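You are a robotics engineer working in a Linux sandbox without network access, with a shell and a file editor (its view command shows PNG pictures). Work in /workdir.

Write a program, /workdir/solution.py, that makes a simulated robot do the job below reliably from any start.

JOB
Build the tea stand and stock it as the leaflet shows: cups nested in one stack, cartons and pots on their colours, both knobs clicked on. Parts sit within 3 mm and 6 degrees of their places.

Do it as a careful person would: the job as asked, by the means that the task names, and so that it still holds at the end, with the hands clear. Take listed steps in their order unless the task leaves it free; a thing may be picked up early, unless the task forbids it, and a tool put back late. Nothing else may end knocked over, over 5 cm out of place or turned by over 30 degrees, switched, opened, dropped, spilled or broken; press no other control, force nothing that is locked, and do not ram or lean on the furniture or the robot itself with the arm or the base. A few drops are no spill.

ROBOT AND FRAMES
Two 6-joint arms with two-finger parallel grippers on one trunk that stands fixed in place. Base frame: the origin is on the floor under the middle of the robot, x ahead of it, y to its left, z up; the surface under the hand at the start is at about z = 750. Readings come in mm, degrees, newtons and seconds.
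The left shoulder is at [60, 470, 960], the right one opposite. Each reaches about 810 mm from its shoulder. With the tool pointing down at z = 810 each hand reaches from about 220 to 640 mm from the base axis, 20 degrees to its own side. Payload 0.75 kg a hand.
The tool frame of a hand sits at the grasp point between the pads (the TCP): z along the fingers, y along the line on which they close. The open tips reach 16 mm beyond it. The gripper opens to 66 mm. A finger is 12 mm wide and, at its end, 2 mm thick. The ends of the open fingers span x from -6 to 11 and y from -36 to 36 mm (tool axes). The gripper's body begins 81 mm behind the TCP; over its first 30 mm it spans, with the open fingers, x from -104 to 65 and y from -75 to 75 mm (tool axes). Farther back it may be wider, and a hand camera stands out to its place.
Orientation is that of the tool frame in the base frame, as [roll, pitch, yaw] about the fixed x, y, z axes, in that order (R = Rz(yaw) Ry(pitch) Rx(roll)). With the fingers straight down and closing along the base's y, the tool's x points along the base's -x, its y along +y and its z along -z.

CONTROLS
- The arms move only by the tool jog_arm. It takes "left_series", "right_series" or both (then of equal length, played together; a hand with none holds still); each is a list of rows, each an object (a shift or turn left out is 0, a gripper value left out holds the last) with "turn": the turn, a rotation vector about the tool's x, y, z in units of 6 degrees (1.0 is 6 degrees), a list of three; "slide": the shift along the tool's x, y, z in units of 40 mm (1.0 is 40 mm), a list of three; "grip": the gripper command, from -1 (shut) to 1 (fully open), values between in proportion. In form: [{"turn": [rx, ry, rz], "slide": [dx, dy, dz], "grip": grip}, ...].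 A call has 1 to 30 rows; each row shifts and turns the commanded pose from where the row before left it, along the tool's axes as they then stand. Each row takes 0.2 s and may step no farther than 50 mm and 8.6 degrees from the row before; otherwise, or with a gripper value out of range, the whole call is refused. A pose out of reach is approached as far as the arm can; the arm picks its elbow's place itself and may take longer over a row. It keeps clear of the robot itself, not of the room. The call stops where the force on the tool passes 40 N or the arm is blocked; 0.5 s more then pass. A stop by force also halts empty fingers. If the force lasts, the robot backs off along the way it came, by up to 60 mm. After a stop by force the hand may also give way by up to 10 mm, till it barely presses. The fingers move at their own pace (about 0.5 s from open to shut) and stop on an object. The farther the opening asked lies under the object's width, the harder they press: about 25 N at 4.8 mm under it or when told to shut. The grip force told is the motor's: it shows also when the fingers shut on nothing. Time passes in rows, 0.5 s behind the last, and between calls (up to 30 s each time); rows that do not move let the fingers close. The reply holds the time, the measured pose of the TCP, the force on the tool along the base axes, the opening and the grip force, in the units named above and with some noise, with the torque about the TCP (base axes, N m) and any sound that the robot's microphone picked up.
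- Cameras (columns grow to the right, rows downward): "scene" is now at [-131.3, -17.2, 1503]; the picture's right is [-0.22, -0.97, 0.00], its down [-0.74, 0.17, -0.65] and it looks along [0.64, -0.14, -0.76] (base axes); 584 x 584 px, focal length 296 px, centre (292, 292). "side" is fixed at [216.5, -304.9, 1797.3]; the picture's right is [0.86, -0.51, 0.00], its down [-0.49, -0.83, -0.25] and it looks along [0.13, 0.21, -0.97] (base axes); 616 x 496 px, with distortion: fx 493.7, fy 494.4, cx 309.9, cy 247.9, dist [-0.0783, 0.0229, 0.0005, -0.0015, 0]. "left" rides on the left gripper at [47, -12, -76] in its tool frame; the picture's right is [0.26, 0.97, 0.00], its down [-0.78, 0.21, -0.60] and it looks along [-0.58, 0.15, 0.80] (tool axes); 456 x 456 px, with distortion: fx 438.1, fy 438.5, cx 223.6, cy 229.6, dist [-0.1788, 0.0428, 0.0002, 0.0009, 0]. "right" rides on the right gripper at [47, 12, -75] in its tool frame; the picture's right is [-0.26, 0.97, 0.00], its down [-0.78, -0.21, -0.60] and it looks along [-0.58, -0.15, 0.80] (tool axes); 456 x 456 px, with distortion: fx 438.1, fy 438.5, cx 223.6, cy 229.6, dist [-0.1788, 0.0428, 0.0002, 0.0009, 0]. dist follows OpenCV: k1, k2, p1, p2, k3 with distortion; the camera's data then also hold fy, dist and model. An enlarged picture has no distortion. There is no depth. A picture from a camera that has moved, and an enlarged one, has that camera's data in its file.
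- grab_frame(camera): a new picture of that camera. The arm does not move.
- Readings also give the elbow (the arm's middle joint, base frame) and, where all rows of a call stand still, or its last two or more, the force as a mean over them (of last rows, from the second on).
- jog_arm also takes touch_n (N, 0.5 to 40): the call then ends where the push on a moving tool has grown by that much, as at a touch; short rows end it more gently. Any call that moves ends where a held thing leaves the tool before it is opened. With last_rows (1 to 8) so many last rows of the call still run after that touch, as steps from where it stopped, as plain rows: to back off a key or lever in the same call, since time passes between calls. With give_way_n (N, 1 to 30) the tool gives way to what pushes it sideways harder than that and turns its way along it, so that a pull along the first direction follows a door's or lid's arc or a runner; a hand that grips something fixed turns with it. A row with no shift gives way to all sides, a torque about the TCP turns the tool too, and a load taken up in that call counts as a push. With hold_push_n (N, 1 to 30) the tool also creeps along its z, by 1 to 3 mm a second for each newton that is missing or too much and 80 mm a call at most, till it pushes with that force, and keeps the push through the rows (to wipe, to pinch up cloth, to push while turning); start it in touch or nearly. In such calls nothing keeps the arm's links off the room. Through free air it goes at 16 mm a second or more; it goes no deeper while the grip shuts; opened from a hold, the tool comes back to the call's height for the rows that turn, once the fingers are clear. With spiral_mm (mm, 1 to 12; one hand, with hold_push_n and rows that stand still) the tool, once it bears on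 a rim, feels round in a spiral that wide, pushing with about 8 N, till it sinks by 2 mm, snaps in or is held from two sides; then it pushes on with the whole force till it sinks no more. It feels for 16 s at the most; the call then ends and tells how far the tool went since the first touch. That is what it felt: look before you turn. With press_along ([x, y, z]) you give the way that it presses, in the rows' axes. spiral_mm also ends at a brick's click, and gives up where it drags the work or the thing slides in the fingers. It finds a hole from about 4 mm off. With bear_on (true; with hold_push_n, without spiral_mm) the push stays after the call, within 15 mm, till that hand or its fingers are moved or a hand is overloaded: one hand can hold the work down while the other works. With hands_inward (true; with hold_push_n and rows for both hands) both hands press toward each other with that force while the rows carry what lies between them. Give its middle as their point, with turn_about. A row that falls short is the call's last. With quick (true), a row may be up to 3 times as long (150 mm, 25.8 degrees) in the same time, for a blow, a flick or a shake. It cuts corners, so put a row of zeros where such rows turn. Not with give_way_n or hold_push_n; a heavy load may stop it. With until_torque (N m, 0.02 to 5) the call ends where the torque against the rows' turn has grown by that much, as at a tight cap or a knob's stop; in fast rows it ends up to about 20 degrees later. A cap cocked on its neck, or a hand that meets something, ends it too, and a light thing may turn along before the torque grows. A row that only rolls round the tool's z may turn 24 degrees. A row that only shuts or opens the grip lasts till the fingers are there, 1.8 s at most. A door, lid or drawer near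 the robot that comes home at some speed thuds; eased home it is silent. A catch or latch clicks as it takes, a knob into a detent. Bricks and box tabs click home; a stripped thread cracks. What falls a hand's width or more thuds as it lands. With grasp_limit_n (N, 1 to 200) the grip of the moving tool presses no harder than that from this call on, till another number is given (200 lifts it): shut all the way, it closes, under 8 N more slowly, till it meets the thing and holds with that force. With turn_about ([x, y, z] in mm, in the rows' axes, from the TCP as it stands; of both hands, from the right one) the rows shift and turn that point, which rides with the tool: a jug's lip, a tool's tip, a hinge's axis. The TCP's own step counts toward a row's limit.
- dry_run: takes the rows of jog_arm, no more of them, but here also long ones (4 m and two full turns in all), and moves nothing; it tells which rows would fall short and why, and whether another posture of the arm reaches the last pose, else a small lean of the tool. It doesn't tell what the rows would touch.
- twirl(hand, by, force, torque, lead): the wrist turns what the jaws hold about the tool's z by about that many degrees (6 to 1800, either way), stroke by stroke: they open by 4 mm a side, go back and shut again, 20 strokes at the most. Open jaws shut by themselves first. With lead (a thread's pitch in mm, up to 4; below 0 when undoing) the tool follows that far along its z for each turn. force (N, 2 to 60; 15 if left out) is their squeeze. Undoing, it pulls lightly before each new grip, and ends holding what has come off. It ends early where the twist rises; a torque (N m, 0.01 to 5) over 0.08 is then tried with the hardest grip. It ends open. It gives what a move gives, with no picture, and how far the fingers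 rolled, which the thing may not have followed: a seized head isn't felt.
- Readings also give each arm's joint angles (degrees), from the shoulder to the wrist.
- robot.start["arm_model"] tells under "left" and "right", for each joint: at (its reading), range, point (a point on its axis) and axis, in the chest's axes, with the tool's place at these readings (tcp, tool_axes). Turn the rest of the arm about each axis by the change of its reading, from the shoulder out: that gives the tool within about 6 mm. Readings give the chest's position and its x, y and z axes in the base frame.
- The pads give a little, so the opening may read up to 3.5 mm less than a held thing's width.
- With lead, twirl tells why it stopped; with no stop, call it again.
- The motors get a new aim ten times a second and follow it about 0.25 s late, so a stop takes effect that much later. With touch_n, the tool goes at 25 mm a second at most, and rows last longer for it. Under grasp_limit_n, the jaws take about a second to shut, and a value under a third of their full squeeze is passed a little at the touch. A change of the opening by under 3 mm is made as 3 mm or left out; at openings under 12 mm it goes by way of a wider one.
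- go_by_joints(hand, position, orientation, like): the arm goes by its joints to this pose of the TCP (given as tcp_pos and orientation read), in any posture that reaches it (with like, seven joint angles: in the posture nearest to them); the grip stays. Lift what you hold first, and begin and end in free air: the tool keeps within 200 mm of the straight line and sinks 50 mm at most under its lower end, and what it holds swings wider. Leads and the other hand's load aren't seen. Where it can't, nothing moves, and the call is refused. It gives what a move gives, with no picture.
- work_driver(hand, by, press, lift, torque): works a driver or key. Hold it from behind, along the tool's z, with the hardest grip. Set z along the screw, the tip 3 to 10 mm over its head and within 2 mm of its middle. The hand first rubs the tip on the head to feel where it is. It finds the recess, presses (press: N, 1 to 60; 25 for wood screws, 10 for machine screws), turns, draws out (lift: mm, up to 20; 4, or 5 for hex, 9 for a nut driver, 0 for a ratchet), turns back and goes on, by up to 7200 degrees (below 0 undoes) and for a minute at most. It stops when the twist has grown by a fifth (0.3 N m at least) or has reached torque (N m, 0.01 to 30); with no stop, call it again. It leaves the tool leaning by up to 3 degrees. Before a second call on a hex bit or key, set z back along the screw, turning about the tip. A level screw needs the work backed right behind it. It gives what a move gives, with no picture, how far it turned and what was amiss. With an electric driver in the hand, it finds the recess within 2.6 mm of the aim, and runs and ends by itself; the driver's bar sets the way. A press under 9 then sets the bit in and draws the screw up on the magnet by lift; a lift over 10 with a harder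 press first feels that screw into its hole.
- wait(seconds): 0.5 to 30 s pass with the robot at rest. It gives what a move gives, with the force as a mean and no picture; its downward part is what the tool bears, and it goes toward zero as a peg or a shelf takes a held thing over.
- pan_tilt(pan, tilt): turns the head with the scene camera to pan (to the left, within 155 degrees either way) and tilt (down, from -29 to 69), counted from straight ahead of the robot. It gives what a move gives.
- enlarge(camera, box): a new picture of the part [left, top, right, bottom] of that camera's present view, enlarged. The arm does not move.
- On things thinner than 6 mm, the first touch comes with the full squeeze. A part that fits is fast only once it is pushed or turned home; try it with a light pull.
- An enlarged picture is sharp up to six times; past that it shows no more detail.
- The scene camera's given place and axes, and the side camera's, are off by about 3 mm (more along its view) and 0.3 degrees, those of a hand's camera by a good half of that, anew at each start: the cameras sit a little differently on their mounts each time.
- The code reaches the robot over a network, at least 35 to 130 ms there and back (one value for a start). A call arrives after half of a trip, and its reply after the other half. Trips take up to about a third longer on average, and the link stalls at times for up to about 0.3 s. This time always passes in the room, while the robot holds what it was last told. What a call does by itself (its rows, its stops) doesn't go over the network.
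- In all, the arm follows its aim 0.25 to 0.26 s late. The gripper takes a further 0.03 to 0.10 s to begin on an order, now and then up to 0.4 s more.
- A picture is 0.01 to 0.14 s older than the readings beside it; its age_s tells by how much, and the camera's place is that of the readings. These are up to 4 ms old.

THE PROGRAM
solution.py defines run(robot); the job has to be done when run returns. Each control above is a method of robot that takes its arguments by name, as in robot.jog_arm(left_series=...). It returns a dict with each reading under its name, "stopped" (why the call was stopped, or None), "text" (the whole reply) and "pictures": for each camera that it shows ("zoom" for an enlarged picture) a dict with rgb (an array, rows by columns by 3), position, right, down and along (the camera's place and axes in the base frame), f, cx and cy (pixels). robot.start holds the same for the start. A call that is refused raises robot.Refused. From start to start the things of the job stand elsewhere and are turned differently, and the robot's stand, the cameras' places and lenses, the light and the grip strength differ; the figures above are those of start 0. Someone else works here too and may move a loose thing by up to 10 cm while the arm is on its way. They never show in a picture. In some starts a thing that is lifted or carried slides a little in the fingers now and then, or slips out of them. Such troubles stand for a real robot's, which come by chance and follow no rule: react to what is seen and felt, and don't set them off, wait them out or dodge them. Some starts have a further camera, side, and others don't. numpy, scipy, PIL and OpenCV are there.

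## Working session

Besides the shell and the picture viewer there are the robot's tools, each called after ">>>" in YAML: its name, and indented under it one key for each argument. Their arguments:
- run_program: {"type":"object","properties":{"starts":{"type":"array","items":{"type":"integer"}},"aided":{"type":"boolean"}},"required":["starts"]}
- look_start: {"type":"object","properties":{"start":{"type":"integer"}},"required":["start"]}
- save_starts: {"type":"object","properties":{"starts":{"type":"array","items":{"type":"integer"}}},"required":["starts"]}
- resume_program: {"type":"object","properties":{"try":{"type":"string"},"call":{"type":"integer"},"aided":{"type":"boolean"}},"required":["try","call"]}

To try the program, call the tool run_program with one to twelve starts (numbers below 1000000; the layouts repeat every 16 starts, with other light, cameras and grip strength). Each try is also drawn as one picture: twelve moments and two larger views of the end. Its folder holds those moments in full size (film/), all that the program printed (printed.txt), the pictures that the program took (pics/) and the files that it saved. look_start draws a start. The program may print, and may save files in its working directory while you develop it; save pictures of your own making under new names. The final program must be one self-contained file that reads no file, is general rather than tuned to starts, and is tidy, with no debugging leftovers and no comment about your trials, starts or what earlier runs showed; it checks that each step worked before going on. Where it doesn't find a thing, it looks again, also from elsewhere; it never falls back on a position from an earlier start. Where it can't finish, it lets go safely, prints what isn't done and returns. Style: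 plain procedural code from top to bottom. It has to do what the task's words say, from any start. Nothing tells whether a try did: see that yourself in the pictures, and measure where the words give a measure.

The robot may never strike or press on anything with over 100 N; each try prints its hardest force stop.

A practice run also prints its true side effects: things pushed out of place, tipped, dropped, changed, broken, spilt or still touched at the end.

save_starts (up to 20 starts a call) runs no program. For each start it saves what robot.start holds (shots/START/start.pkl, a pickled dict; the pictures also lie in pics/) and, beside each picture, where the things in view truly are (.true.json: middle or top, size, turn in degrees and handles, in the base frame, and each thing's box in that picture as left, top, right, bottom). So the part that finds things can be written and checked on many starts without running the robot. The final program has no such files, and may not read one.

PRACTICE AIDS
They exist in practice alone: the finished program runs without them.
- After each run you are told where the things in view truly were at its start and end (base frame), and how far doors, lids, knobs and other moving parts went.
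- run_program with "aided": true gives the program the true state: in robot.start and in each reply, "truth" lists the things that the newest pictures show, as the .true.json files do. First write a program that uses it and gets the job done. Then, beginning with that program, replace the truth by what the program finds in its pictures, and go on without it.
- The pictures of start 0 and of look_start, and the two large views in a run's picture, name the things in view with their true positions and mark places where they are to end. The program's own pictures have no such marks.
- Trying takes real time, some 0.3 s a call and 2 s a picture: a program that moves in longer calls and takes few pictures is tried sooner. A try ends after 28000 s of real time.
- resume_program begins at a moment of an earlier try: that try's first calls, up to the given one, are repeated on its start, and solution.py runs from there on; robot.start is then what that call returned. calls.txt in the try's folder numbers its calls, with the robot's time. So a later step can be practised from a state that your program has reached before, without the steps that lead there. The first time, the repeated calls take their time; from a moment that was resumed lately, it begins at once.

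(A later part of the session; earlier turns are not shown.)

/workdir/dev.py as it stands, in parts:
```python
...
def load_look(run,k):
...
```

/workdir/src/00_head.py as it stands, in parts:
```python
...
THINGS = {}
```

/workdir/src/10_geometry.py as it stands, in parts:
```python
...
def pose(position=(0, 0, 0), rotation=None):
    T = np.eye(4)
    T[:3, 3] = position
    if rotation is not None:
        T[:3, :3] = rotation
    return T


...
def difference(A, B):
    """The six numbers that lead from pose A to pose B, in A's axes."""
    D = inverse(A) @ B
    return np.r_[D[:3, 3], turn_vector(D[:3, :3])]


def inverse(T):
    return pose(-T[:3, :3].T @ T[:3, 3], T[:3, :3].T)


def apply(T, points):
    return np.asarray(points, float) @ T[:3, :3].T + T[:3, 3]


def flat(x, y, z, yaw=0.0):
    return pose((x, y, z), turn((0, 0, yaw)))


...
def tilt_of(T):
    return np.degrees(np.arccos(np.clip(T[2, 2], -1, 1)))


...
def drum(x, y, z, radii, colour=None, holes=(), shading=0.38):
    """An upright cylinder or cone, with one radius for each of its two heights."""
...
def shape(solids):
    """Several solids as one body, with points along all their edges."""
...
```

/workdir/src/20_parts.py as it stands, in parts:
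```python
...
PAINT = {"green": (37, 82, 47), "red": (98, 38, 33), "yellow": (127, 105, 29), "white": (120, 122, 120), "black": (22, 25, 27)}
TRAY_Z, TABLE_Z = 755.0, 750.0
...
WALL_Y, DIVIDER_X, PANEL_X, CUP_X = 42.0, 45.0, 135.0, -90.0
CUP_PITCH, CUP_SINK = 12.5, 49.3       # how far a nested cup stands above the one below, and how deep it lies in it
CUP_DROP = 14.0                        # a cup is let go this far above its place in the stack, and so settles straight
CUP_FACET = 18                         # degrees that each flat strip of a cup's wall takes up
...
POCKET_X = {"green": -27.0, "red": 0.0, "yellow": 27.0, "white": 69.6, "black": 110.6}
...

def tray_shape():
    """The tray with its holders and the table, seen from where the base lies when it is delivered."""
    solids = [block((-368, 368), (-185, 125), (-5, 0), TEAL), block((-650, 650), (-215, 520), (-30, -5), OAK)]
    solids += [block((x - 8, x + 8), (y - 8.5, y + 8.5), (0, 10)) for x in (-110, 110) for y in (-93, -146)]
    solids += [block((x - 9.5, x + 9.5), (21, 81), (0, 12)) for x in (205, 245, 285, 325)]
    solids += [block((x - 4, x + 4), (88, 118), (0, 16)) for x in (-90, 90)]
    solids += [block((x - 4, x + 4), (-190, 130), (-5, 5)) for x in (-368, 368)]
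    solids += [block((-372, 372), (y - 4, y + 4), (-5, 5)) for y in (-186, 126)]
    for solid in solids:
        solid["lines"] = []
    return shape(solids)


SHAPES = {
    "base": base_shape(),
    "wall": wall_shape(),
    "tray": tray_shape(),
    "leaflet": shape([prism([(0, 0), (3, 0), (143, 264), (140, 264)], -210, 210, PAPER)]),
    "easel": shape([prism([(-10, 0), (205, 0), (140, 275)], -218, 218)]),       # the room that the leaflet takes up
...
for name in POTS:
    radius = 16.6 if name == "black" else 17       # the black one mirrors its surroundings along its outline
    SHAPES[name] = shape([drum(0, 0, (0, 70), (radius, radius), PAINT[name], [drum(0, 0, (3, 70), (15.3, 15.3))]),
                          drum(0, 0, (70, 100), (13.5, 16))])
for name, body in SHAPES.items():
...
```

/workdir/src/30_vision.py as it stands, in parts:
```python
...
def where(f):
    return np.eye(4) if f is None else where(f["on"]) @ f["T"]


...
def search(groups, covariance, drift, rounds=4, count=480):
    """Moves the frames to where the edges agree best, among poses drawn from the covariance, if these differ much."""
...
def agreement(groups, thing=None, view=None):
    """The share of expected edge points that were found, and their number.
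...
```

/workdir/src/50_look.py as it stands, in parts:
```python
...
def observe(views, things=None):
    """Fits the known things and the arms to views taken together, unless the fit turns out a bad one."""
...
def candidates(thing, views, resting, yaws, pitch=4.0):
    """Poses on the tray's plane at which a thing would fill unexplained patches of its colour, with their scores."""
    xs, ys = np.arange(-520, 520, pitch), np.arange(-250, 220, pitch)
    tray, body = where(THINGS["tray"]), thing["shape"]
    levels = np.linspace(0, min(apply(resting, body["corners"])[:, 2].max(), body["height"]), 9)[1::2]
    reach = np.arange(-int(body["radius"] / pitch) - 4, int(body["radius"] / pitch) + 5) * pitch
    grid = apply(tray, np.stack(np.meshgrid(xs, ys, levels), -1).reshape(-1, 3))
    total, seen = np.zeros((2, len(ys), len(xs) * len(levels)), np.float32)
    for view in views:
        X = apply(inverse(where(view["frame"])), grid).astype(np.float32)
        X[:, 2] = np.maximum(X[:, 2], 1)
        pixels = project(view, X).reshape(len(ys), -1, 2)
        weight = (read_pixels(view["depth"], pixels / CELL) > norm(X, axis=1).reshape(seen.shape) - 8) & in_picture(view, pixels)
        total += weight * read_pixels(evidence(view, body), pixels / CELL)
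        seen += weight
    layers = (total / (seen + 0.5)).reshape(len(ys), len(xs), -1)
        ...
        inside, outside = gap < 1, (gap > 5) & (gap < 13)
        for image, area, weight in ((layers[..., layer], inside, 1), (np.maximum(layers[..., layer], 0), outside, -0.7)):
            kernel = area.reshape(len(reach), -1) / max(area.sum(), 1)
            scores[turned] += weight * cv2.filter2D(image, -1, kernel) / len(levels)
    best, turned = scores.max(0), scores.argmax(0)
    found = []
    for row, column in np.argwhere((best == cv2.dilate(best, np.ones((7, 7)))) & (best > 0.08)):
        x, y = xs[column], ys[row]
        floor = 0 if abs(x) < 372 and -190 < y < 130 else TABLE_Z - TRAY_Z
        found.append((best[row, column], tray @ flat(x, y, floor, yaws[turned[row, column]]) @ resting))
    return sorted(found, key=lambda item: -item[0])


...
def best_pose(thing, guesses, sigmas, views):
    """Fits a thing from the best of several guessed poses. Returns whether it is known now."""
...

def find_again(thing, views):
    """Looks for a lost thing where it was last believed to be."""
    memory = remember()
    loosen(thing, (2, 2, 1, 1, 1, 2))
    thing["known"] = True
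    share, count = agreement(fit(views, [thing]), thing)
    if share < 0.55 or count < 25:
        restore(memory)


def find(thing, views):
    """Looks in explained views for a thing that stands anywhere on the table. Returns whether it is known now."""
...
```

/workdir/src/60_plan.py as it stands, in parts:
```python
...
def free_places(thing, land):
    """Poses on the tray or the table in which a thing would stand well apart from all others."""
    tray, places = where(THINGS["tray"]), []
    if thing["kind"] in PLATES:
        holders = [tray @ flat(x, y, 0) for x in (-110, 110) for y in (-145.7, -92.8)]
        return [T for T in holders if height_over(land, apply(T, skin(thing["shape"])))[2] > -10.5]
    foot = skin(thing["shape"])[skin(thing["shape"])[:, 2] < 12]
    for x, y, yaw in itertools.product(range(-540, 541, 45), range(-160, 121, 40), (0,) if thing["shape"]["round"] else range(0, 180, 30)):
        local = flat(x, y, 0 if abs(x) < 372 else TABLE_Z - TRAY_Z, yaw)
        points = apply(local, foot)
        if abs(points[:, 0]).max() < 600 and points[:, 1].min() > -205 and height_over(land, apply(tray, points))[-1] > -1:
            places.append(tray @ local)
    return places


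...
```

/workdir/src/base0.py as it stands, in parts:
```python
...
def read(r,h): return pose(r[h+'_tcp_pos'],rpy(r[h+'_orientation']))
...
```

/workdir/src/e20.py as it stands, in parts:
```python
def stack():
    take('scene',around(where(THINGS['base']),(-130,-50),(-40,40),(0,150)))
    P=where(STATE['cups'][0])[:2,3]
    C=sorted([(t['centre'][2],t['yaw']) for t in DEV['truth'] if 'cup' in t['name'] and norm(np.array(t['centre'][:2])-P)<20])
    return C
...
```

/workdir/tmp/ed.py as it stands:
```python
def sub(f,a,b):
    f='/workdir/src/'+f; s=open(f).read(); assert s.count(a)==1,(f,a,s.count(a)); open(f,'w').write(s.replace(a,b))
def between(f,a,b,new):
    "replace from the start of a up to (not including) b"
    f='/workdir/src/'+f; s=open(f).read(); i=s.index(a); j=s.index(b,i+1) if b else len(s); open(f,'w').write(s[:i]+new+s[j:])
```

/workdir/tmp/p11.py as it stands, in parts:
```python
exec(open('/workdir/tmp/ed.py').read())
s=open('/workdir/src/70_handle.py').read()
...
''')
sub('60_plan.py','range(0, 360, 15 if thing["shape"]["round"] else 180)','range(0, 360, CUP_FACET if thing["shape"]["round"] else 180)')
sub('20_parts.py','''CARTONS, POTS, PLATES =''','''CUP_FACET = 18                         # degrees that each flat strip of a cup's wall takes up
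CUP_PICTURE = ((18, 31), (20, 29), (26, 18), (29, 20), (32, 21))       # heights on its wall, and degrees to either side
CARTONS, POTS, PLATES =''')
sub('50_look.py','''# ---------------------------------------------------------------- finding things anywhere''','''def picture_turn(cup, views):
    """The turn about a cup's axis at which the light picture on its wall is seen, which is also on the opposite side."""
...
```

View /workdir/tmp/a.jpg

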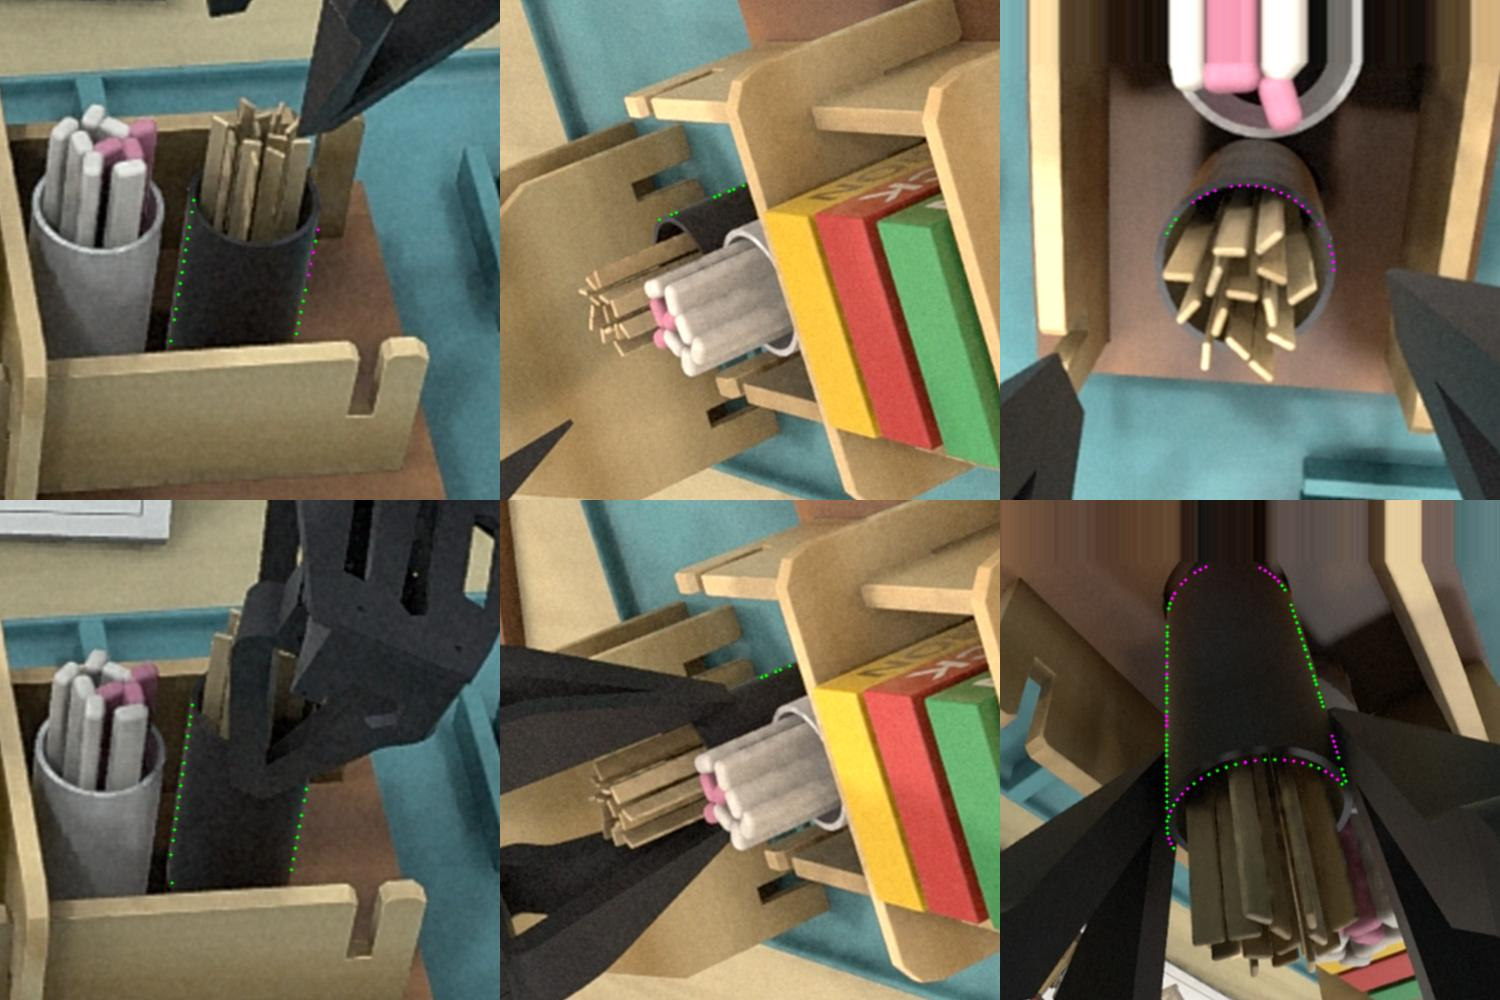

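```bash
cd /workdir; export OMP_NUM_THREADS=1 OPENBLAS_NUM_THREADS=1; cat > tmp/t_black.py <<'EOF'
exec(open('/workdir/dev.py').read())
import re
sh=float(sys.argv[1]); SHAPES['black']['solids'][0]['shading']=sh
for k in (66,70,71,78,72,76,64,67,68,69,75,65):
    run='049_start%d'%k; on=False; out=[]; last=None
    for l in open('runs/%s/log.txt'%run):
        if 'PLAN black' in l: on=True
        if re.search('FILL . black',l): break
        m=re.search(r'\[(\d+) .*\] look (\d+) s',l)
        if on and m and m.group(1)!=last:
            last=m.group(1); V=load_look(run,int(m.group(2))); G=observe(V); t=THINGS['black pot']; s,n=agreement(G,t)
            D=inverse(where(THINGS['base']))@where(t); D[0,3]-=POCKET_X['black']; D[2,3]-=18
            out.append('%.2f/%d'%(s,n)+('(%.1f %.1f %.1f|%.1f)'%(*D[:3,3],tilt_of(D)) if norm(D[:3,3])<22 else ''))
    print(k,' '.join(out),flush=True)
EOF
python tmp/t_black.py 0.38 > tmp/b1.txt & python tmp/t_black.py 0 > tmp/b2.txt; wait; paste -d'\n' tmp/b1.txt tmp/b2.txt
```

```text
66 0.94/129 0.94/134 0.92/152 0.67/78 0.72/58(-0.4 0.3 18.0|0.3) 0.73/49(-0.2 0.3 1.0|0.5) 0.55/30(0.3 0.6 0.0|0.4)
66 1.00/122 1.00/126 0.96/141 0.85/80 0.90/57(-0.4 0.3 18.0|0.3) 0.81/43(-0.2 0.2 1.0|0.5) 0.93/37(-0.4 0.4 -0.0|0.4)
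70 1.00/126 0.88/151 0.90/195 0.83/134 0.71/101(0.4 0.1 16.4|0.4) 0.72/86(-0.3 -1.1 0.9|1.6) 0.73/55(-0.1 0.2 -0.1|0.2)
70 1.00/126 1.00/151 0.98/185 0.88/121 0.76/93(0.4 0.1 16.5|0.4) 0.75/72(-0.4 -1.1 0.9|1.7) 0.69/41(0.2 0.8 -0.0|0.8)
71 0.99/141 0.93/164 0.88/184 0.84/109 0.79/107(0.6 -0.3 16.2|0.3) 0.71/69(0.1 -0.4 0.6|0.3) 0.80/66(-0.0 -0.1 -0.0|0.2)
71 1.00/139 1.00/156 0.97/185 0.92/107 0.80/94(0.5 -0.3 16.1|0.3) 0.73/56(0.1 -0.3 0.6|0.3) 0.76/47(-0.0 -0.1 0.0|0.2)
78 0.90/122 0.92/130 0.91/145 0.78/98 0.59/48(-0.6 0.4 17.6|0.2) 0.70/48(1.4 -0.0 1.2|0.8) 0.55/29(0.9 -0.4 0.0|0.4) 0.61/27(-3.7 -1.1 8.5|6.8) 0.45/42(-3.7 -1.1 8.6|6.7) 0.62/20 0.81/126 0.73/97(-0.5 0.1 16.8|0.3) 0.56/70(-0.6 1.5 2.9|0.5) 0.77/50(-0.3 0.5 -0.0|0.2)
78 1.00/122 1.00/125 0.97/137 0.93/94 0.83/53(-0.5 0.4 17.6|0.2) 0.86/44(0.1 -0.4 1.3|0.1) 0.78/28(0.8 -0.3 0.0|0.5) 0.60/26(-3.7 -1.1 8.5|6.8) 0.43/31(-3.7 -1.1 8.6|6.7) 0.58/18 0.91/123 0.79/81(-0.5 0.1 16.6|0.3) 0.63/62(-0.5 1.5 2.8|0.6) 0.77/41(-0.4 0.5 -0.0|0.2)
72 1.00/121 0.92/157 0.92/181 0.85/121 0.84/116(2.0 -1.9 15.9|0.2) 0.69/77(-0.8 0.9 0.5|0.6) 0.67/37(0.2 -0.3 0.0|0.3)
72 1.00/121 1.00/150 0.96/167 0.94/111 0.88/98(2.0 -1.8 16.0|0.2) 0.77/63(-0.7 0.9 0.6|0.5) 0.76/41(-0.4 0.8 -0.0|0.5)
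76 1.00/119 1.00/113 0.92/110 0.90/112 0.83/103(-1.0 0.3 14.9|0.3) 0.92/101(0.9 -0.9 0.7|0.4) 1.00/75(0.4 -0.3 0.0|0.2)
76 1.00/119 1.00/113 0.93/109 0.91/108 0.89/100(-1.0 0.3 14.9|0.4) 0.89/93(0.8 -0.7 0.8|0.4) 1.00/73(0.5 -0.3 0.0|0.1)
64 0.94/137 0.91/134 0.92/157 0.68/76 0.83/71(-0.9 -0.6 17.4|0.6) 0.83/60(0.5 0.6 0.6|0.8) 0.68/43(0.0 0.3 0.0|0.1)
64 1.00/131 1.00/132 0.98/148 0.88/81 0.90/64(-0.9 -0.6 17.5|0.5) 0.89/49(0.4 0.5 0.8|0.6) 0.91/42(-0.1 0.2 0.1|0.3)
67 0.89/93 0.86/97 0.89/126 0.70/89 0.56/44(0.9 1.7 16.8|0.3) 0.68/47(0.3 -0.2 1.1|0.5) 0.48/23(0.8 0.4 0.0|0.3)
67 1.00/93 1.00/97 0.98/124 0.87/86 0.67/42(0.9 1.7 16.8|0.3) 0.72/36(0.3 -0.3 1.1|0.5) 0.78/25(0.7 0.4 -0.0|0.4)
68 1.00/86 0.90/104 0.92/164 0.90/130 0.82/101(-0.4 0.8 16.5|0.8) 0.74/83(0.6 0.8 0.7|0.1) 0.79/41(0.3 0.7 0.0|0.4)
68 1.00/86 0.98/104 0.99/155 0.96/117 0.90/88(-0.3 0.8 16.5|0.8) 0.70/57(0.6 0.7 0.9|0.2) 0.85/39(0.2 0.8 -0.0|0.5)
69 0.95/126 0.98/138 0.93/151 0.67/68 0.59/48(-0.8 -0.2 17.0|0.9) 0.49/31(-1.8 -0.7 1.1|0.7) 0.50/26(0.2 0.2 0.0|0.2)
69 1.00/119 0.99/124 0.96/136 0.86/67 0.82/56(-0.7 -0.1 17.0|0.9) 0.76/38(0.7 -0.1 1.1|1.8) 0.83/29(0.2 0.2 0.0|0.2)
75 1.00/120 0.95/160 0.86/171 0.82/143 0.68/94(0.8 -2.1 15.9|0.4) 0.61/70(-0.8 0.2 2.0|0.2) 0.71/46(-0.1 -1.2 -0.0|0.8)
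75 1.00/120 1.00/146 0.92/161 0.92/141 0.76/87(0.8 -2.1 15.9|0.4) 0.68/63(-0.7 0.3 2.0|0.3) 0.75/42(-0.4 0.7 -0.0|0.4)
65 1.00/127 0.94/165 0.96/206 0.83/118 0.86/113(-0.7 0.4 16.0|0.6) 0.77/92(-1.0 1.4 1.0|1.4) 0.65/41(0.7 0.3 -0.0|0.3)
65 1.00/127 1.00/154 0.93/180 0.88/106 0.92/101(-0.5 0.4 16.0|0.5) 0.69/68(-0.9 1.3 1.0|1.3) 0.68/39(0.6 0.3 0.0|0.4)
```

```bash
cd /workdir; . tmp/fn.sh; brief 049_start75 455 730 170 | grep -vE 'look [0-9]+ [lr]0' | head -70; show 049_start75 566 578 170
```

```text
[456] look 59 s0.96 l0.86 r0.94 corr 0.5 
[456] AFTER True [0.5 -0.22 -0.14 0.22 0.18 0.01]
[456] CARRY True
[456] SITS second divider True [0.5 -0.22 -0.14 0.22 0.18 0.01]
[456] FILL 3 divider True
[457] CHECKPOINT 04
[457] PLAN green green carton right cost 4.9 at [0. -4. 73.] w56 along [0.01 0.79 -0.61]
[465] look 60 s0.83 l0.92 r0.98 corr 2.4 
[474] look 61 s0.90 l0.93 r0.94 corr 1.4 
[479] grasp off [-0.1 0.5 -0.2] w 54.1
[484] look 62 s0.89 l0.90 r0.64 corr 0.9 slip [-0.9 -0.1 -1. -0.7 0.5 0. ] 0.60[45, 42, 44] at 
[484] PICK green carton True 54.1
[490] look 63 s0.93 l0.86 r0.45 corr 1.0 slip [-0.1 -1.2 -0.3 -0.5 -0.1 0.2] 0.43[15, 43, 27] at [0.07 -3.13 108.94 -0.49 0.01 0.33] POOR [('green carton', (0.43), 199)]
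[490] look 64 s0.94 l0.90 r0.87 corr 1.0 slip [0.1 -0.3 -0.4 -0.4 -0.1 0.4] 0.79[22, 73, 63] at [0.37 -3.84 102.52 -1.2 -0.4 0.21] 
[500] lower 77.1 True [-0.94 0.45 71.13 -0.41 0.32 0.3 ]
[505] lower 17.0 True [0.93 -0.45 17.4 -0.35 -0.32 -0.01]
[508] look 65 s0.90 l0.82 r0.76 corr 0.5 slip [-0.1 0. -0.1 0.1 0.1 -0. ] 0.42[6, 20, 50] at [1.01 0.05 17.61 -0.2 -0.15 -0.06] POOR [('green carton', (0.42), 181)]
[508] look 66 s0.90 l0.87 r0.88 corr 0.4 slip [0.2 1. 0.1 0.8 -0.1 0.5] 0.82[22, 55, 68] at [1.42 1.83 14.72 0.12 0.24 0.31] 
[516] lower 10.5 True [-0.58 -0.17 7.99 -0.56 0.98 0.19]
[523] lower 3.5 False [-0.11 0.82 7.51 -0.61 0.62 0.11]
[530] RUB False [-0.14 -0.06 7.6 -1.03 0.5 -0.05]
[530] ENTER (0, 0) [-0.14 -0.06 7.6 -1.03 0.5 -0.05]
[534] look 67 s0.91 l0.87 r0.82 corr 0.4 slip [0.8 -2. -0. -0.9 -0.4 -0.2] 0.75[9, 63, 56] at [-0.14 -2.35 7.73 -2.1 0.34 -0. ] 
[539] look 68 s0.95 l0.87 r0.73 corr 0.8 slip [0.3 0.4 -0.1 0.4 -0.2 0.1] 0.67[27, 60, 47] at [-2.1 -7.03 101.38 -2.95 1.13 0.36] 
[549] lower 77.1 True [0.08 -1.04 71.6 0.54 0.02 -0.15]
[554] lower 17.0 True [-1.67 -1.76 16. 0.36 0.36 0.02]
[557] look 69 s0.92 l0.88 r0.81 corr 0.5 slip [0.2 -0. -0.1 0.2 -0.1 -0. ] 0.81[23, 61, 58] at [-1.73 -1.51 15.58 0.59 0.37 0.05] 
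[560] lower 10.5 True [-0.12 -0.02 9.67 1.1 -0.13 -0.06]
[566] lower 3.5 False [0.5 1.38 7.24 1.55 0.04 -0.52]
[573] RUB False [0.76 -1.91 6.12 1.1 -0.08 -0.07]
[573] ENTER (0, 0) [0.76 -1.91 6.12 1.1 -0.08 -0.07]
[577] look 70 s0.92 l0.88 r0.74 corr 0.3 SLIDE [-0.2 3.9 0.4 3. 0.1 0. ] 0.75[20, 62, 53] at [0.56 1.82 7.08 3.69 0.07 -0.02] 
[582] look 71 s0.93 l0.87 r0.74 corr 0.8 slip [0.1 1.5 0. 1. -0.1 -0.1] 0.66[16, 63, 51] at [-0.02 1.9 102.74 4.08 0.07 0.1 ] base [0.6 -0.9 0. -0. -0. 0. ] 
[588] lower 77.1 True [-0.45 -0.3 75.64 -0.2 0.53 -0.4 ]
[594] lower 17.0 True [-0.37 -0.04 14.67 -0.3 0.22 0.02]
[597] look 72 s0.92 l0.87 r0.84 corr 0.4 slip [-0. 1. 0.2 0.8 0.1 -0. ] 0.82[12, 61, 87] at [-0.69 1.06 14.55 0.55 0.37 0.03] 
[601] lower 10.5 True [-0.16 0.76 9.33 0.33 0.21 0.01]
[605] lower 3.5 False [0.24 1.78 7.66 0.6 0.04 0.08]
[612] RUB False [1.88 -0.8 6.87 0.19 -0.11 -0.36]
[612] ENTER (0, 0.9) [1.88 -0.8 6.87 0.19 -0.11 -0.36]
[616] look 73 s0.41 l0.48 r0.60 corr 0.2 SLIDE [-0.2 4.5 0.5 3.4 0.2 -0.2] 0.78[20, 61, 78] at [-1.98 4.3 7.54 3.5 0.15 -0.34] base [0.3 3.4 0. -0. 0. -0.2] POOR [('base'
[621] look 74 s0.43 l0.58 r0.75 corr 0.6 slip [0.1 0.1 0. 0. -0.1 -0.2] 0.66[25, 54, 53] at [-4.45 3.62 106.04 3.72 -0.14 -0.08] POOR [('base', (0.3), 451), ('near wall',
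[621] SEAT False
[626] look 75 s0.47 l0.66 corr 0.0 POOR [('base', (0.29), 307), ('near wall', (0.22), 112), ('far wall', (0.17), 172)]
[626] look 76 s0.94 l0.91 corr 0.1 
[626] look 77 s0.93 l0.87 r0.67 corr 0.1 slip [0.1 -0.1 0.1 -0. -0.1 -0.1] 0.65[24, 79, 49] at [-0.74 3.92 106.74 4.01 -0.14 -0.28] 
[632] look 78 s0.89 l0.89 r0.85 corr 0.7 slip [0. 0. -0.8 -0.3 -0.1 0.1] 0.67[54, 24, 82] at [2.24 3.64 35.48 0.4 -0.35 0.14] 
[640] lower -1.0 False [-1.63 1.42 -0.28 0.24 -0.18 0.1 ]
[640] ENTER (0, 0) [-1.63 1.42 -0.28 0.24 -0.18 0.1 ]
[644] look 79 s0.89 l0.94 r0.94 corr 0.5 slip [-0. -0.4 0. 0. -0. -0.2] 0.81[45, 59, 93] at [-1.24 1.25 -0.05 0.35 -0.14 -0.1 ] 
[644] SEAT True
[644] release [-1.24 1.25 -0.05 0.35 -0.14 -0.1 ]
[650] look 80 s0.89 l0.94 r0.98 corr 0.2 
[650] AFTER True [-2.1 0.01 -0.07 -0.64 -0.03 0.11]
[650] CARRY False
[650] PLAN green green carton right cost 5.9 at [0. -4. 73.] w56 along [0.01 0.79 -0.62]
[656] look 81 s0.87 l0.95 r0.97 corr 0.4 
[665] look 82 s0.90 l0.95 r0.98 corr 0.7 
[671] grasp off [0.3 0.1 -1.5] w 54.1
[675] look 83 s0.89 l0.88 r0.74 corr 0.6 slip [-0. 0.6 -0.4 -0.3 0.4 0. ] 0.63[51, 35, 56] at 
[675] PICK green carton True 54.1
[681] look 84 s0.94 l0.87 r0.74 corr 0.6 slip [0.1 0. -0.1 0.1 -0. -0. ] 0.67[28, 57, 54] at [2.13 1.61 107.42 0.11 -0.1 -0.08] 
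[687] lower 77.3 True [-0.88 0.23 75.95 0.35 -0.13 0.25]
[694] lower 17.0 True [0.05 -0.7 15.77 0.03 -0.07 -0.07]
[697] look 85 s0.89 l0.86 r0.85 corr 0.3 slip [-0.1 0.3 0.1 0.3 0.1 -0. ] 0.75[14, 59, 68] at [-0.48 -0.34 15.85 0.24 0.19 -0.07] 
[703] lower 10.5 True [-0.64 0.01 6.45 0.39 -0.13 0.08]
[705] lower 3.5 True [-0.76 -0.24 2.21 0.31 -0.01 0.15]
[712] lower -1.0 False [0.39 2.13 0.1 1. -0.18 -0.1 ]
[712] ENTER (0, 0) [0.39 2.13 0.1 1. -0.18 -0.1 ]
[716] look 86 s0.91 l0.87 r0.68 corr 0.2 slip [0. -1.9 -0.2 -1. 0.1 0. ] 0.86[26, 58, 47] at [0.46 0. -0.11 -0.14 -0.02 -0.07] 
[566] r 1 d [-0.3 -0.5 -1.6] mv [0.2 0.2 0. ] off [1.9 3.1 11.1] w 54.1 g 20.6 s 11.0 F [3 3 7] [0.5 1.38 7.24 1.55 0.04 -0.52]
[566] lower 3.5 False [0.5 1.38 7.24 1.55 0.04 -0.52]
[567] r 1 d [-0.5 -0.6 0.7] mv [0.1 -0.2 -0.1] off [2.5 3.5 10.4] w 54.1 g 21.2 s 10.3 F [-2 -3 5] [0.57 1.01 7.11 1.45 0.06 -0.43]
[568] r 1 d [-0.6 -0.6 -0.4] mv [-0.2 -0.3 0. ] off [2.8 3.8 10.8] w 54.1 g 20.1 s 10.7 F [10 9 3] [0.51 0.51 7.1 1.33 -0.02 -0.4 ]
[569] r 1 d [-0.7 -0.5 -1.4] mv [-0.1 -2.1 -0.7] off [3.3 2.2 11.5] w 54.1 g 20.7 s 11.4 F [-3 -3 6] [0.46 -2.71 6.27 0.59 -0.09 0.04]
[570] r 1 d [-0. 0.6 -0.1] mv [-0.1 -0.1 0. ] off [3.3 1.5 11.6] w 54.1 g 21.0 s 11.5 F [1 0 6] [0.44 -2.83 6.27 0.58 -0.15 0.06]
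[571] r 1 d [-0. 0.6 0.3] mv [-0. -0. -0.] off [3.3 0.9 11.3] w 54.1 g 20.5 s 11.2 F [-2 -2 6] [0.5 -2.55 6.27 0.76 -0.23 0.28]
[572] r 1 d [0.1 0.6 -0.2] mv [0.4 -0.2 -0.2] off [3.7 0.1 11.2] w 54.1 g 20.6 s 11.1 F [6 3 6] [0.64 -2.21 6.1 1.1 -0.02 0.11]
[573] r 1 d [1.7 -0.2 1.1] mv [-0. 0.3 0. ] off [2. 0.6 10.1] w 54.1 g 20.5 s 10.0 F [-8 -10 7] [0.76 -1.91 6.12 1.1 -0.08 -0.07]
[573] RUB False [0.76 -1.91 6.12 1.1 -0.08 -0.07]
[573] ENTER (0, 0) [0.76 -1.91 6.12 1.1 -0.08 -0.07]
[574] r 1 d [-0. 0. 4.5] mv [-0. 0.4 0.2] off [1.9 1. 5.8] w 54.1 g 20.9 s 5.7 F [-9 -7 3] [0.74 -2. 6.3 0.8 -0.08 -0.07]
[577] look 70 s0.92 l0.88 r0.74 corr 0.3 SLIDE [-0.2 3.9 0.4 3. 0.1 0. ] 0.75[20, 62, 53] at [0.56 1.82 7.08 3.69 0.07 -0.02] 
[578] r 1 d [-0.8 0.7 107.7] mv [-1. -0.8 81.5] off [0.2 -0.7 -20.5] w 53.8 g 20.4 s -20.6 F [0 0 -5] [-1.09 -0.64 88.31 2.65 0.6 0.04]
```

```bash
cd /workdir; ls runs | awk -F_ '{print $1}' | uniq -c | tail -14 | tr '\n' ' '; cat > tmp/t_stat.py <<'EOF'
import re,glob,sys,collections,numpy as np
rows=[]
for f in sorted(sum([glob.glob('/workdir/runs/%s_*/log.txt'%r) for r in sys.argv[1:]],[])):
    cur=None
    for l in open(f):
        m=re.search(r'\[(\d+) .*PLAN (\w+) (.*?) (left|right) cost ([\d.]+) at \[(.*?)\] w(\d+) along \[(.*?)\](.*)',l)
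        if m: cur=dict(run=f.split('/')[3],call=int(m.group(1)),kind=m.group(2),cost=float(m.group(5)),at=m.group(6).split(),w=int(m.group(7)),lean=np.degrees(np.arccos(-float(m.group(8).split()[2]))),relay='RELAY' in m.group(9),enter=0,rub=0,ok=None); rows.append(cur)
        elif cur and cur['ok'] is None:
            if ' ENTER' in l: cur['enter']+=1
            if ' RUB' in l: cur['rub']+=1
            if 'CARRY' in l: cur['ok']='True' in l
K=collections.defaultdict(list)
for r in rows:
    if not r['relay'] and r['enter']: K['carton' if r['kind'] in('green','red','yellow') else 'pot' if r['kind'] in('white','black') else r['kind']].append(r)
for k,v in K.items():
    print(k,end=': ')
    for a,b in ((0,1),(1,2),(2,3),(3,4),(4,6),(6,99)):
        s=[r for r in v if a<=r['cost']<b]
        if s: print('[%g-%g) n%d rub%d again%d fail%d |'%(a,b,len(s),sum(r['rub']>0 for r in s),sum(r['enter']>1 for r in s),sum(not r['ok'] for r in s)),end=' ')
    print()
    for r in v:
        if r['enter']>1 or not r['ok']: print('     ',r['run'],r['call'],r['kind'],r['cost'],r['at'],r['w'],round(r['lean']),'enter',r['enter'],r['ok'])
EOF
python tmp/t_stat.py 040 041 042 049
```

```text
     10 036       3 037      12 038       2 039       2 040      12 041      12 042       6 043       6 044      12 045       8 046       6 047       8 048      12 049 cup: [0-1) n113 rub1 again0 fail0 | [1-2) n59 rub0 again0 fail0 | [2-3) n6 rub1 again0 fail0 | [3-4) n1 rub0 again0 fail0 | 
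wall: [0-1) n39 rub3 again1 fail0 | [1-2) n5 rub1 again1 fail0 | [2-3) n2 rub0 again0 fail0 | [6-99) n2 rub0 again0 fail0 | 
      042_start63 101 wall 1.8 ['-68.', '0.', '42.'] 6 38 enter 2 True
      049_start64 104 wall 0.0 ['0.', '0.', '42.'] 6 0 enter 2 True
divider: [0-1) n10 rub6 again1 fail0 | [1-2) n5 rub1 again0 fail0 | [2-3) n7 rub1 again0 fail0 | [3-4) n11 rub0 again0 fail0 | [4-6) n15 rub2 again0 fail0 | 
      042_start56 297 divider 0.0 ['0.', '0.', '50.'] 6 8 enter 5 True
carton: [0-1) n3 rub1 again0 fail0 | [1-2) n34 rub8 again6 fail0 | [2-3) n15 rub5 again1 fail0 | [3-4) n9 rub3 again1 fail0 | [4-6) n12 rub4 again2 fail1 | 
      042_start48 396 green 1.6 ['0.', '0.', '69.'] 56 30 enter 3 True
      042_start53 457 red 1.0 ['0.', '0.', '69.'] 56 23 enter 2 True
      042_start56 664 yellow 3.0 ['0.', '4.', '69.'] 56 30 enter 2 True
      042_start58 391 green 1.8 ['0.', '0.', '69.'] 56 30 enter 2 True
      042_start58 485 red 1.1 ['0.', '0.', '69.'] 56 23 enter 2 True
      042_start63 476 green 5.6 ['0.', '-4.', '73.'] 56 45 enter 2 True
      049_start65 644 red 2.9 ['0.', '0.', '69.'] 56 53 enter 2 True
      049_start69 480 red 1.1 ['0.', '0.', '69.'] 56 30 enter 3 True
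      049_start69 605 yellow 1.2 ['0.', '0.', '69.'] 56 8 enter 4 True
      049_start75 457 green 4.9 ['0.', '-4.', '73.'] 56 52 enter 4 False
pot: [0-1) n45 rub2 again0 fail0 | [1-2) n2 rub0 again0 fail0 | [2-3) n1 rub0 again0 fail0 | [3-4) n1 rub0 again0 fail0 | 
panel: [0-1) n39 rub0 again0 fail0 | [1-2) n4 rub0 again0 fail0 | [2-3) n3 rub0 again0 fail0 | 
rail: [1-2) n6 rub0 again0 fail1 | [2-3) n8 rub0 again0 fail0 | [3-4) n8 rub0 again1 fail2 | [4-6) n3 rub0 again0 fail0 | 
      042_start57 1467 rail 3.0 ['20.', '0.', '11.'] 24 14 enter 8 False
      049_start72 1486 rail 1.5 ['0.', '0.', '10.'] 24 23 enter 1 False
      049_start72 1606 rail 3.1 ['0.', '0.', '10.'] 24 31 enter 1 False
knob: [0-1) n5 rub0 again0 fail0 | [1-2) n28 rub2 again0 fail0 | [2-3) n6 rub0 again0 fail0 | [3-4) n4 rub0 again1 fail1 | [4-6) n1 rub0 again0 fail0 | 
      042_start63 1676 knob 3.1 ['0.', '0.', '15.'] 20 38 enter 4 False
```

```bash
cd /workdir; export OMP_NUM_THREADS=1 OPENBLAS_NUM_THREADS=1; cat > tmp/p12.py <<'EOF'
exec(open('/workdir/tmp/ed.py').read())
sub('20_parts.py','''    radius = 16.6 if name == "black" else 17       # the black one mirrors its surroundings along its outline
    SHAPES[name] = shape([drum(0, 0, (0, 70), (radius, radius), PAINT[name], [drum(0, 0, (3, 70), (15.3, 15.3))]),
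''','''    radius, shading = (16.6, 0) if name == "black" else (17, 0.38)       # the black one mirrors its surroundings
    SHAPES[name] = shape([drum(0, 0, (0, 70), (radius, radius), PAINT[name], [drum(0, 0, (3, 70), (15.3, 15.3))], shading),
''')
sub('20_parts.py','CUP_PITCH, CUP_SINK = 12.5, 49.3 ','CUP_PITCH, CUP_SINK = 13.2, 48.6 ')
sub('20_parts.py','CUP_DROP = 14.0 ','CUP_DROP = 13.3 ')
sub('20_parts.py','''def tray_shape():''','''def ground(x, y):
    """The height of the tray, or of the table round it, at points in the tray's axes."""
    return np.where((abs(x) < 372) & (-190 < y) & (y < 130), 0, TABLE_Z - TRAY_Z)


def tray_shape():''')
sub('50_look.py','xs, ys = np.arange(-520, 520, pitch), np.arange(-250, 220, pitch)','xs, ys = np.arange(-660, 660, pitch), np.arange(-260, 260, pitch)')
sub('50_look.py','''    grid = apply(tray, np.stack(np.meshgrid(xs, ys, levels), -1).reshape(-1, 3))
''','''    x, y, z = np.meshgrid(xs, ys, levels)
    grid = apply(tray, np.stack([x, y, z + ground(x, y)], -1).reshape(-1, 3))
''')
sub('50_look.py','''        floor = 0 if abs(x) < 372 and -190 < y < 130 else TABLE_Z - TRAY_Z
        found.append((best[row, column], tray @ flat(x, y, floor, yaws[turned[row, column]]) @ resting))
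''','''        found.append((best[row, column], tray @ flat(x, y, ground(x, y), yaws[turned[row, column]]) @ resting))
''')
sub('60_plan.py','local = flat(x, y, 0 if abs(x) < 372 else TABLE_Z - TRAY_Z, yaw)','local = flat(x, y, ground(x, y), yaw)')
sub('50_look.py','''def find_again(thing, views):''','''def find_ends(rail, views):
    """Fits the loose rail from poses all along its length, as its long edges agree in any. Returns by how much it was off."""
    T = where(rail)
    best_pose(rail, [T @ pose((x, 0, 0)) for x in range(-100, 101, 10)], (5, 0.7, 0.3, 0.2, 0.2, 0.3), views)
    return abs(difference(T, where(rail))[0])


def find_again(thing, views):''')
EOF
python tmp/p12.py; cat >> tmp/t_find.py <<'EOF'
    find(rail,views); t0=time.process_time(); print(' find',rail['known'],where(rail)[:3,3],find_ends(rail,views),where(rail)[:3,3],round(time.process_time()-t0,1))
    rail['T']=rail['T']@pose((55,0,0)); print(' off',find_ends(rail,views),where(rail)[:3,3])
  for k in (162,183,184,195,196,207,216,228,14,15):
    V=load_look('049_start72',k); rail=THINGS['rail']; s=agreement(observe(V),rail); print(k,s,find_ends(rail,V),where(rail)[:3,3],agreement(observe(V),rail))
EOF
python tmp/t_find.py
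```

```text
1458 False [430.2  533.29 749.53] 29.88549629201436
 again False [430.2  533.29 749.53]
   0.22 [377.29 528.64 749.83] 29 (np.float64(0.988), 247) [377.74 530.75 749.24] 29.8 0.54
 find True [377.74 530.75 749.24] 0.09767829909424108 [377.81 530.81 749.14] 2.2
 off 54.97359335137219 [377.83 530.84 749.08]
1486 False [430.16 533.26 749.4 ] 29.888600153027106
 again False [430.16 533.26 749.4 ]
   0.22 [377.25 528.62 749.68] 29 (np.float64(0.9885931558935361), 260) [377.82 530.93 749.01] 29.9 0.4
 find True [377.82 530.93 749.01] 0.14019181617709364 [377.92 531.04 748.86] 2.4
 off 54.98409966100678 [377.92 531.06 748.79]
1606 False [318.38 498.37 749.99] 29.715150723232846
 again True [319.73 499.29 749.34]
   0.21 [368.82 524.86 749.79] 29 (np.float64(0.9877551020408163), 242) [375.41 531.19 749.26] 29.7 0.26
 find True [375.41 531.19 749.26] 0.009495399211687072 [375.39 531.21 749.16] 2.7
 off 54.88342611612302 [375.48 531.28 749.07]
1709 False [319.04 500.65 749.82] -149.2717858732153
 again True [320.33 501.71 749.28]
   0.18 [364.64 525.11 749.73] 29 (np.float64(0.987012987012987), 228) [372.77 533.05 749.33] 30.8 0.26
 find True [372.77 533.05 749.33] 0.10297116173649101 [372.85 533.13 749.21] 2.5
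 off 54.97934838732499 [372.86 533.15 749.16]
162 (np.float64(0.388268156424581), 139) 0.0 [430.29 533.11 748.99] (np.float64(0.3726541554959786), 139)
183 (np.float64(0.4969935282415731), 358) 66.62284057581837 [377.34 530.24 749.96] (np.float64(0.9827586206896551), 399)
184 (np.float64(0.409542194537233), 307) 66.92489374408478 [377.37 530.36 749.77] (np.float64(0.952755905511811), 363)
195 (np.float64(0.4506020705946925), 375) 65.37517025989507 [375.08 530.77 749.82] (np.float64(0.983132530120482), 408)
196 (np.float64(0.34115990135457996), 321) 65.51077848995362 [375.23 530.71 749.92] (np.float64(0.9612403100775194), 372)
207 (np.float64(0.6056169873322781), 361) 65.41179589055287 [375.39 530.89 749.67] (np.float64(0.9804878048780488), 402)
216 (np.float64(0.5678103175521372), 362) 62.268908455976316 [372.64 532.53 749.8 ] (np.float64(0.9699074074074074), 419)
228 (np.float64(0.3332810892506684), 370) 60.37733500390095 [372.62 532.35 750.17] (np.float64(0.9567198177676538), 420)
14 (np.float64(0.9920127795527156), 621) 0.004191696612863893 [566.68  38.27 770.93] (np.float64(0.9907407407407407), 642)
15 (np.float64(0.9827586206896551), 456) 0.010483240993224285 [566.79  38.23 770.93] (np.float64(0.9848812095032398), 456)
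```

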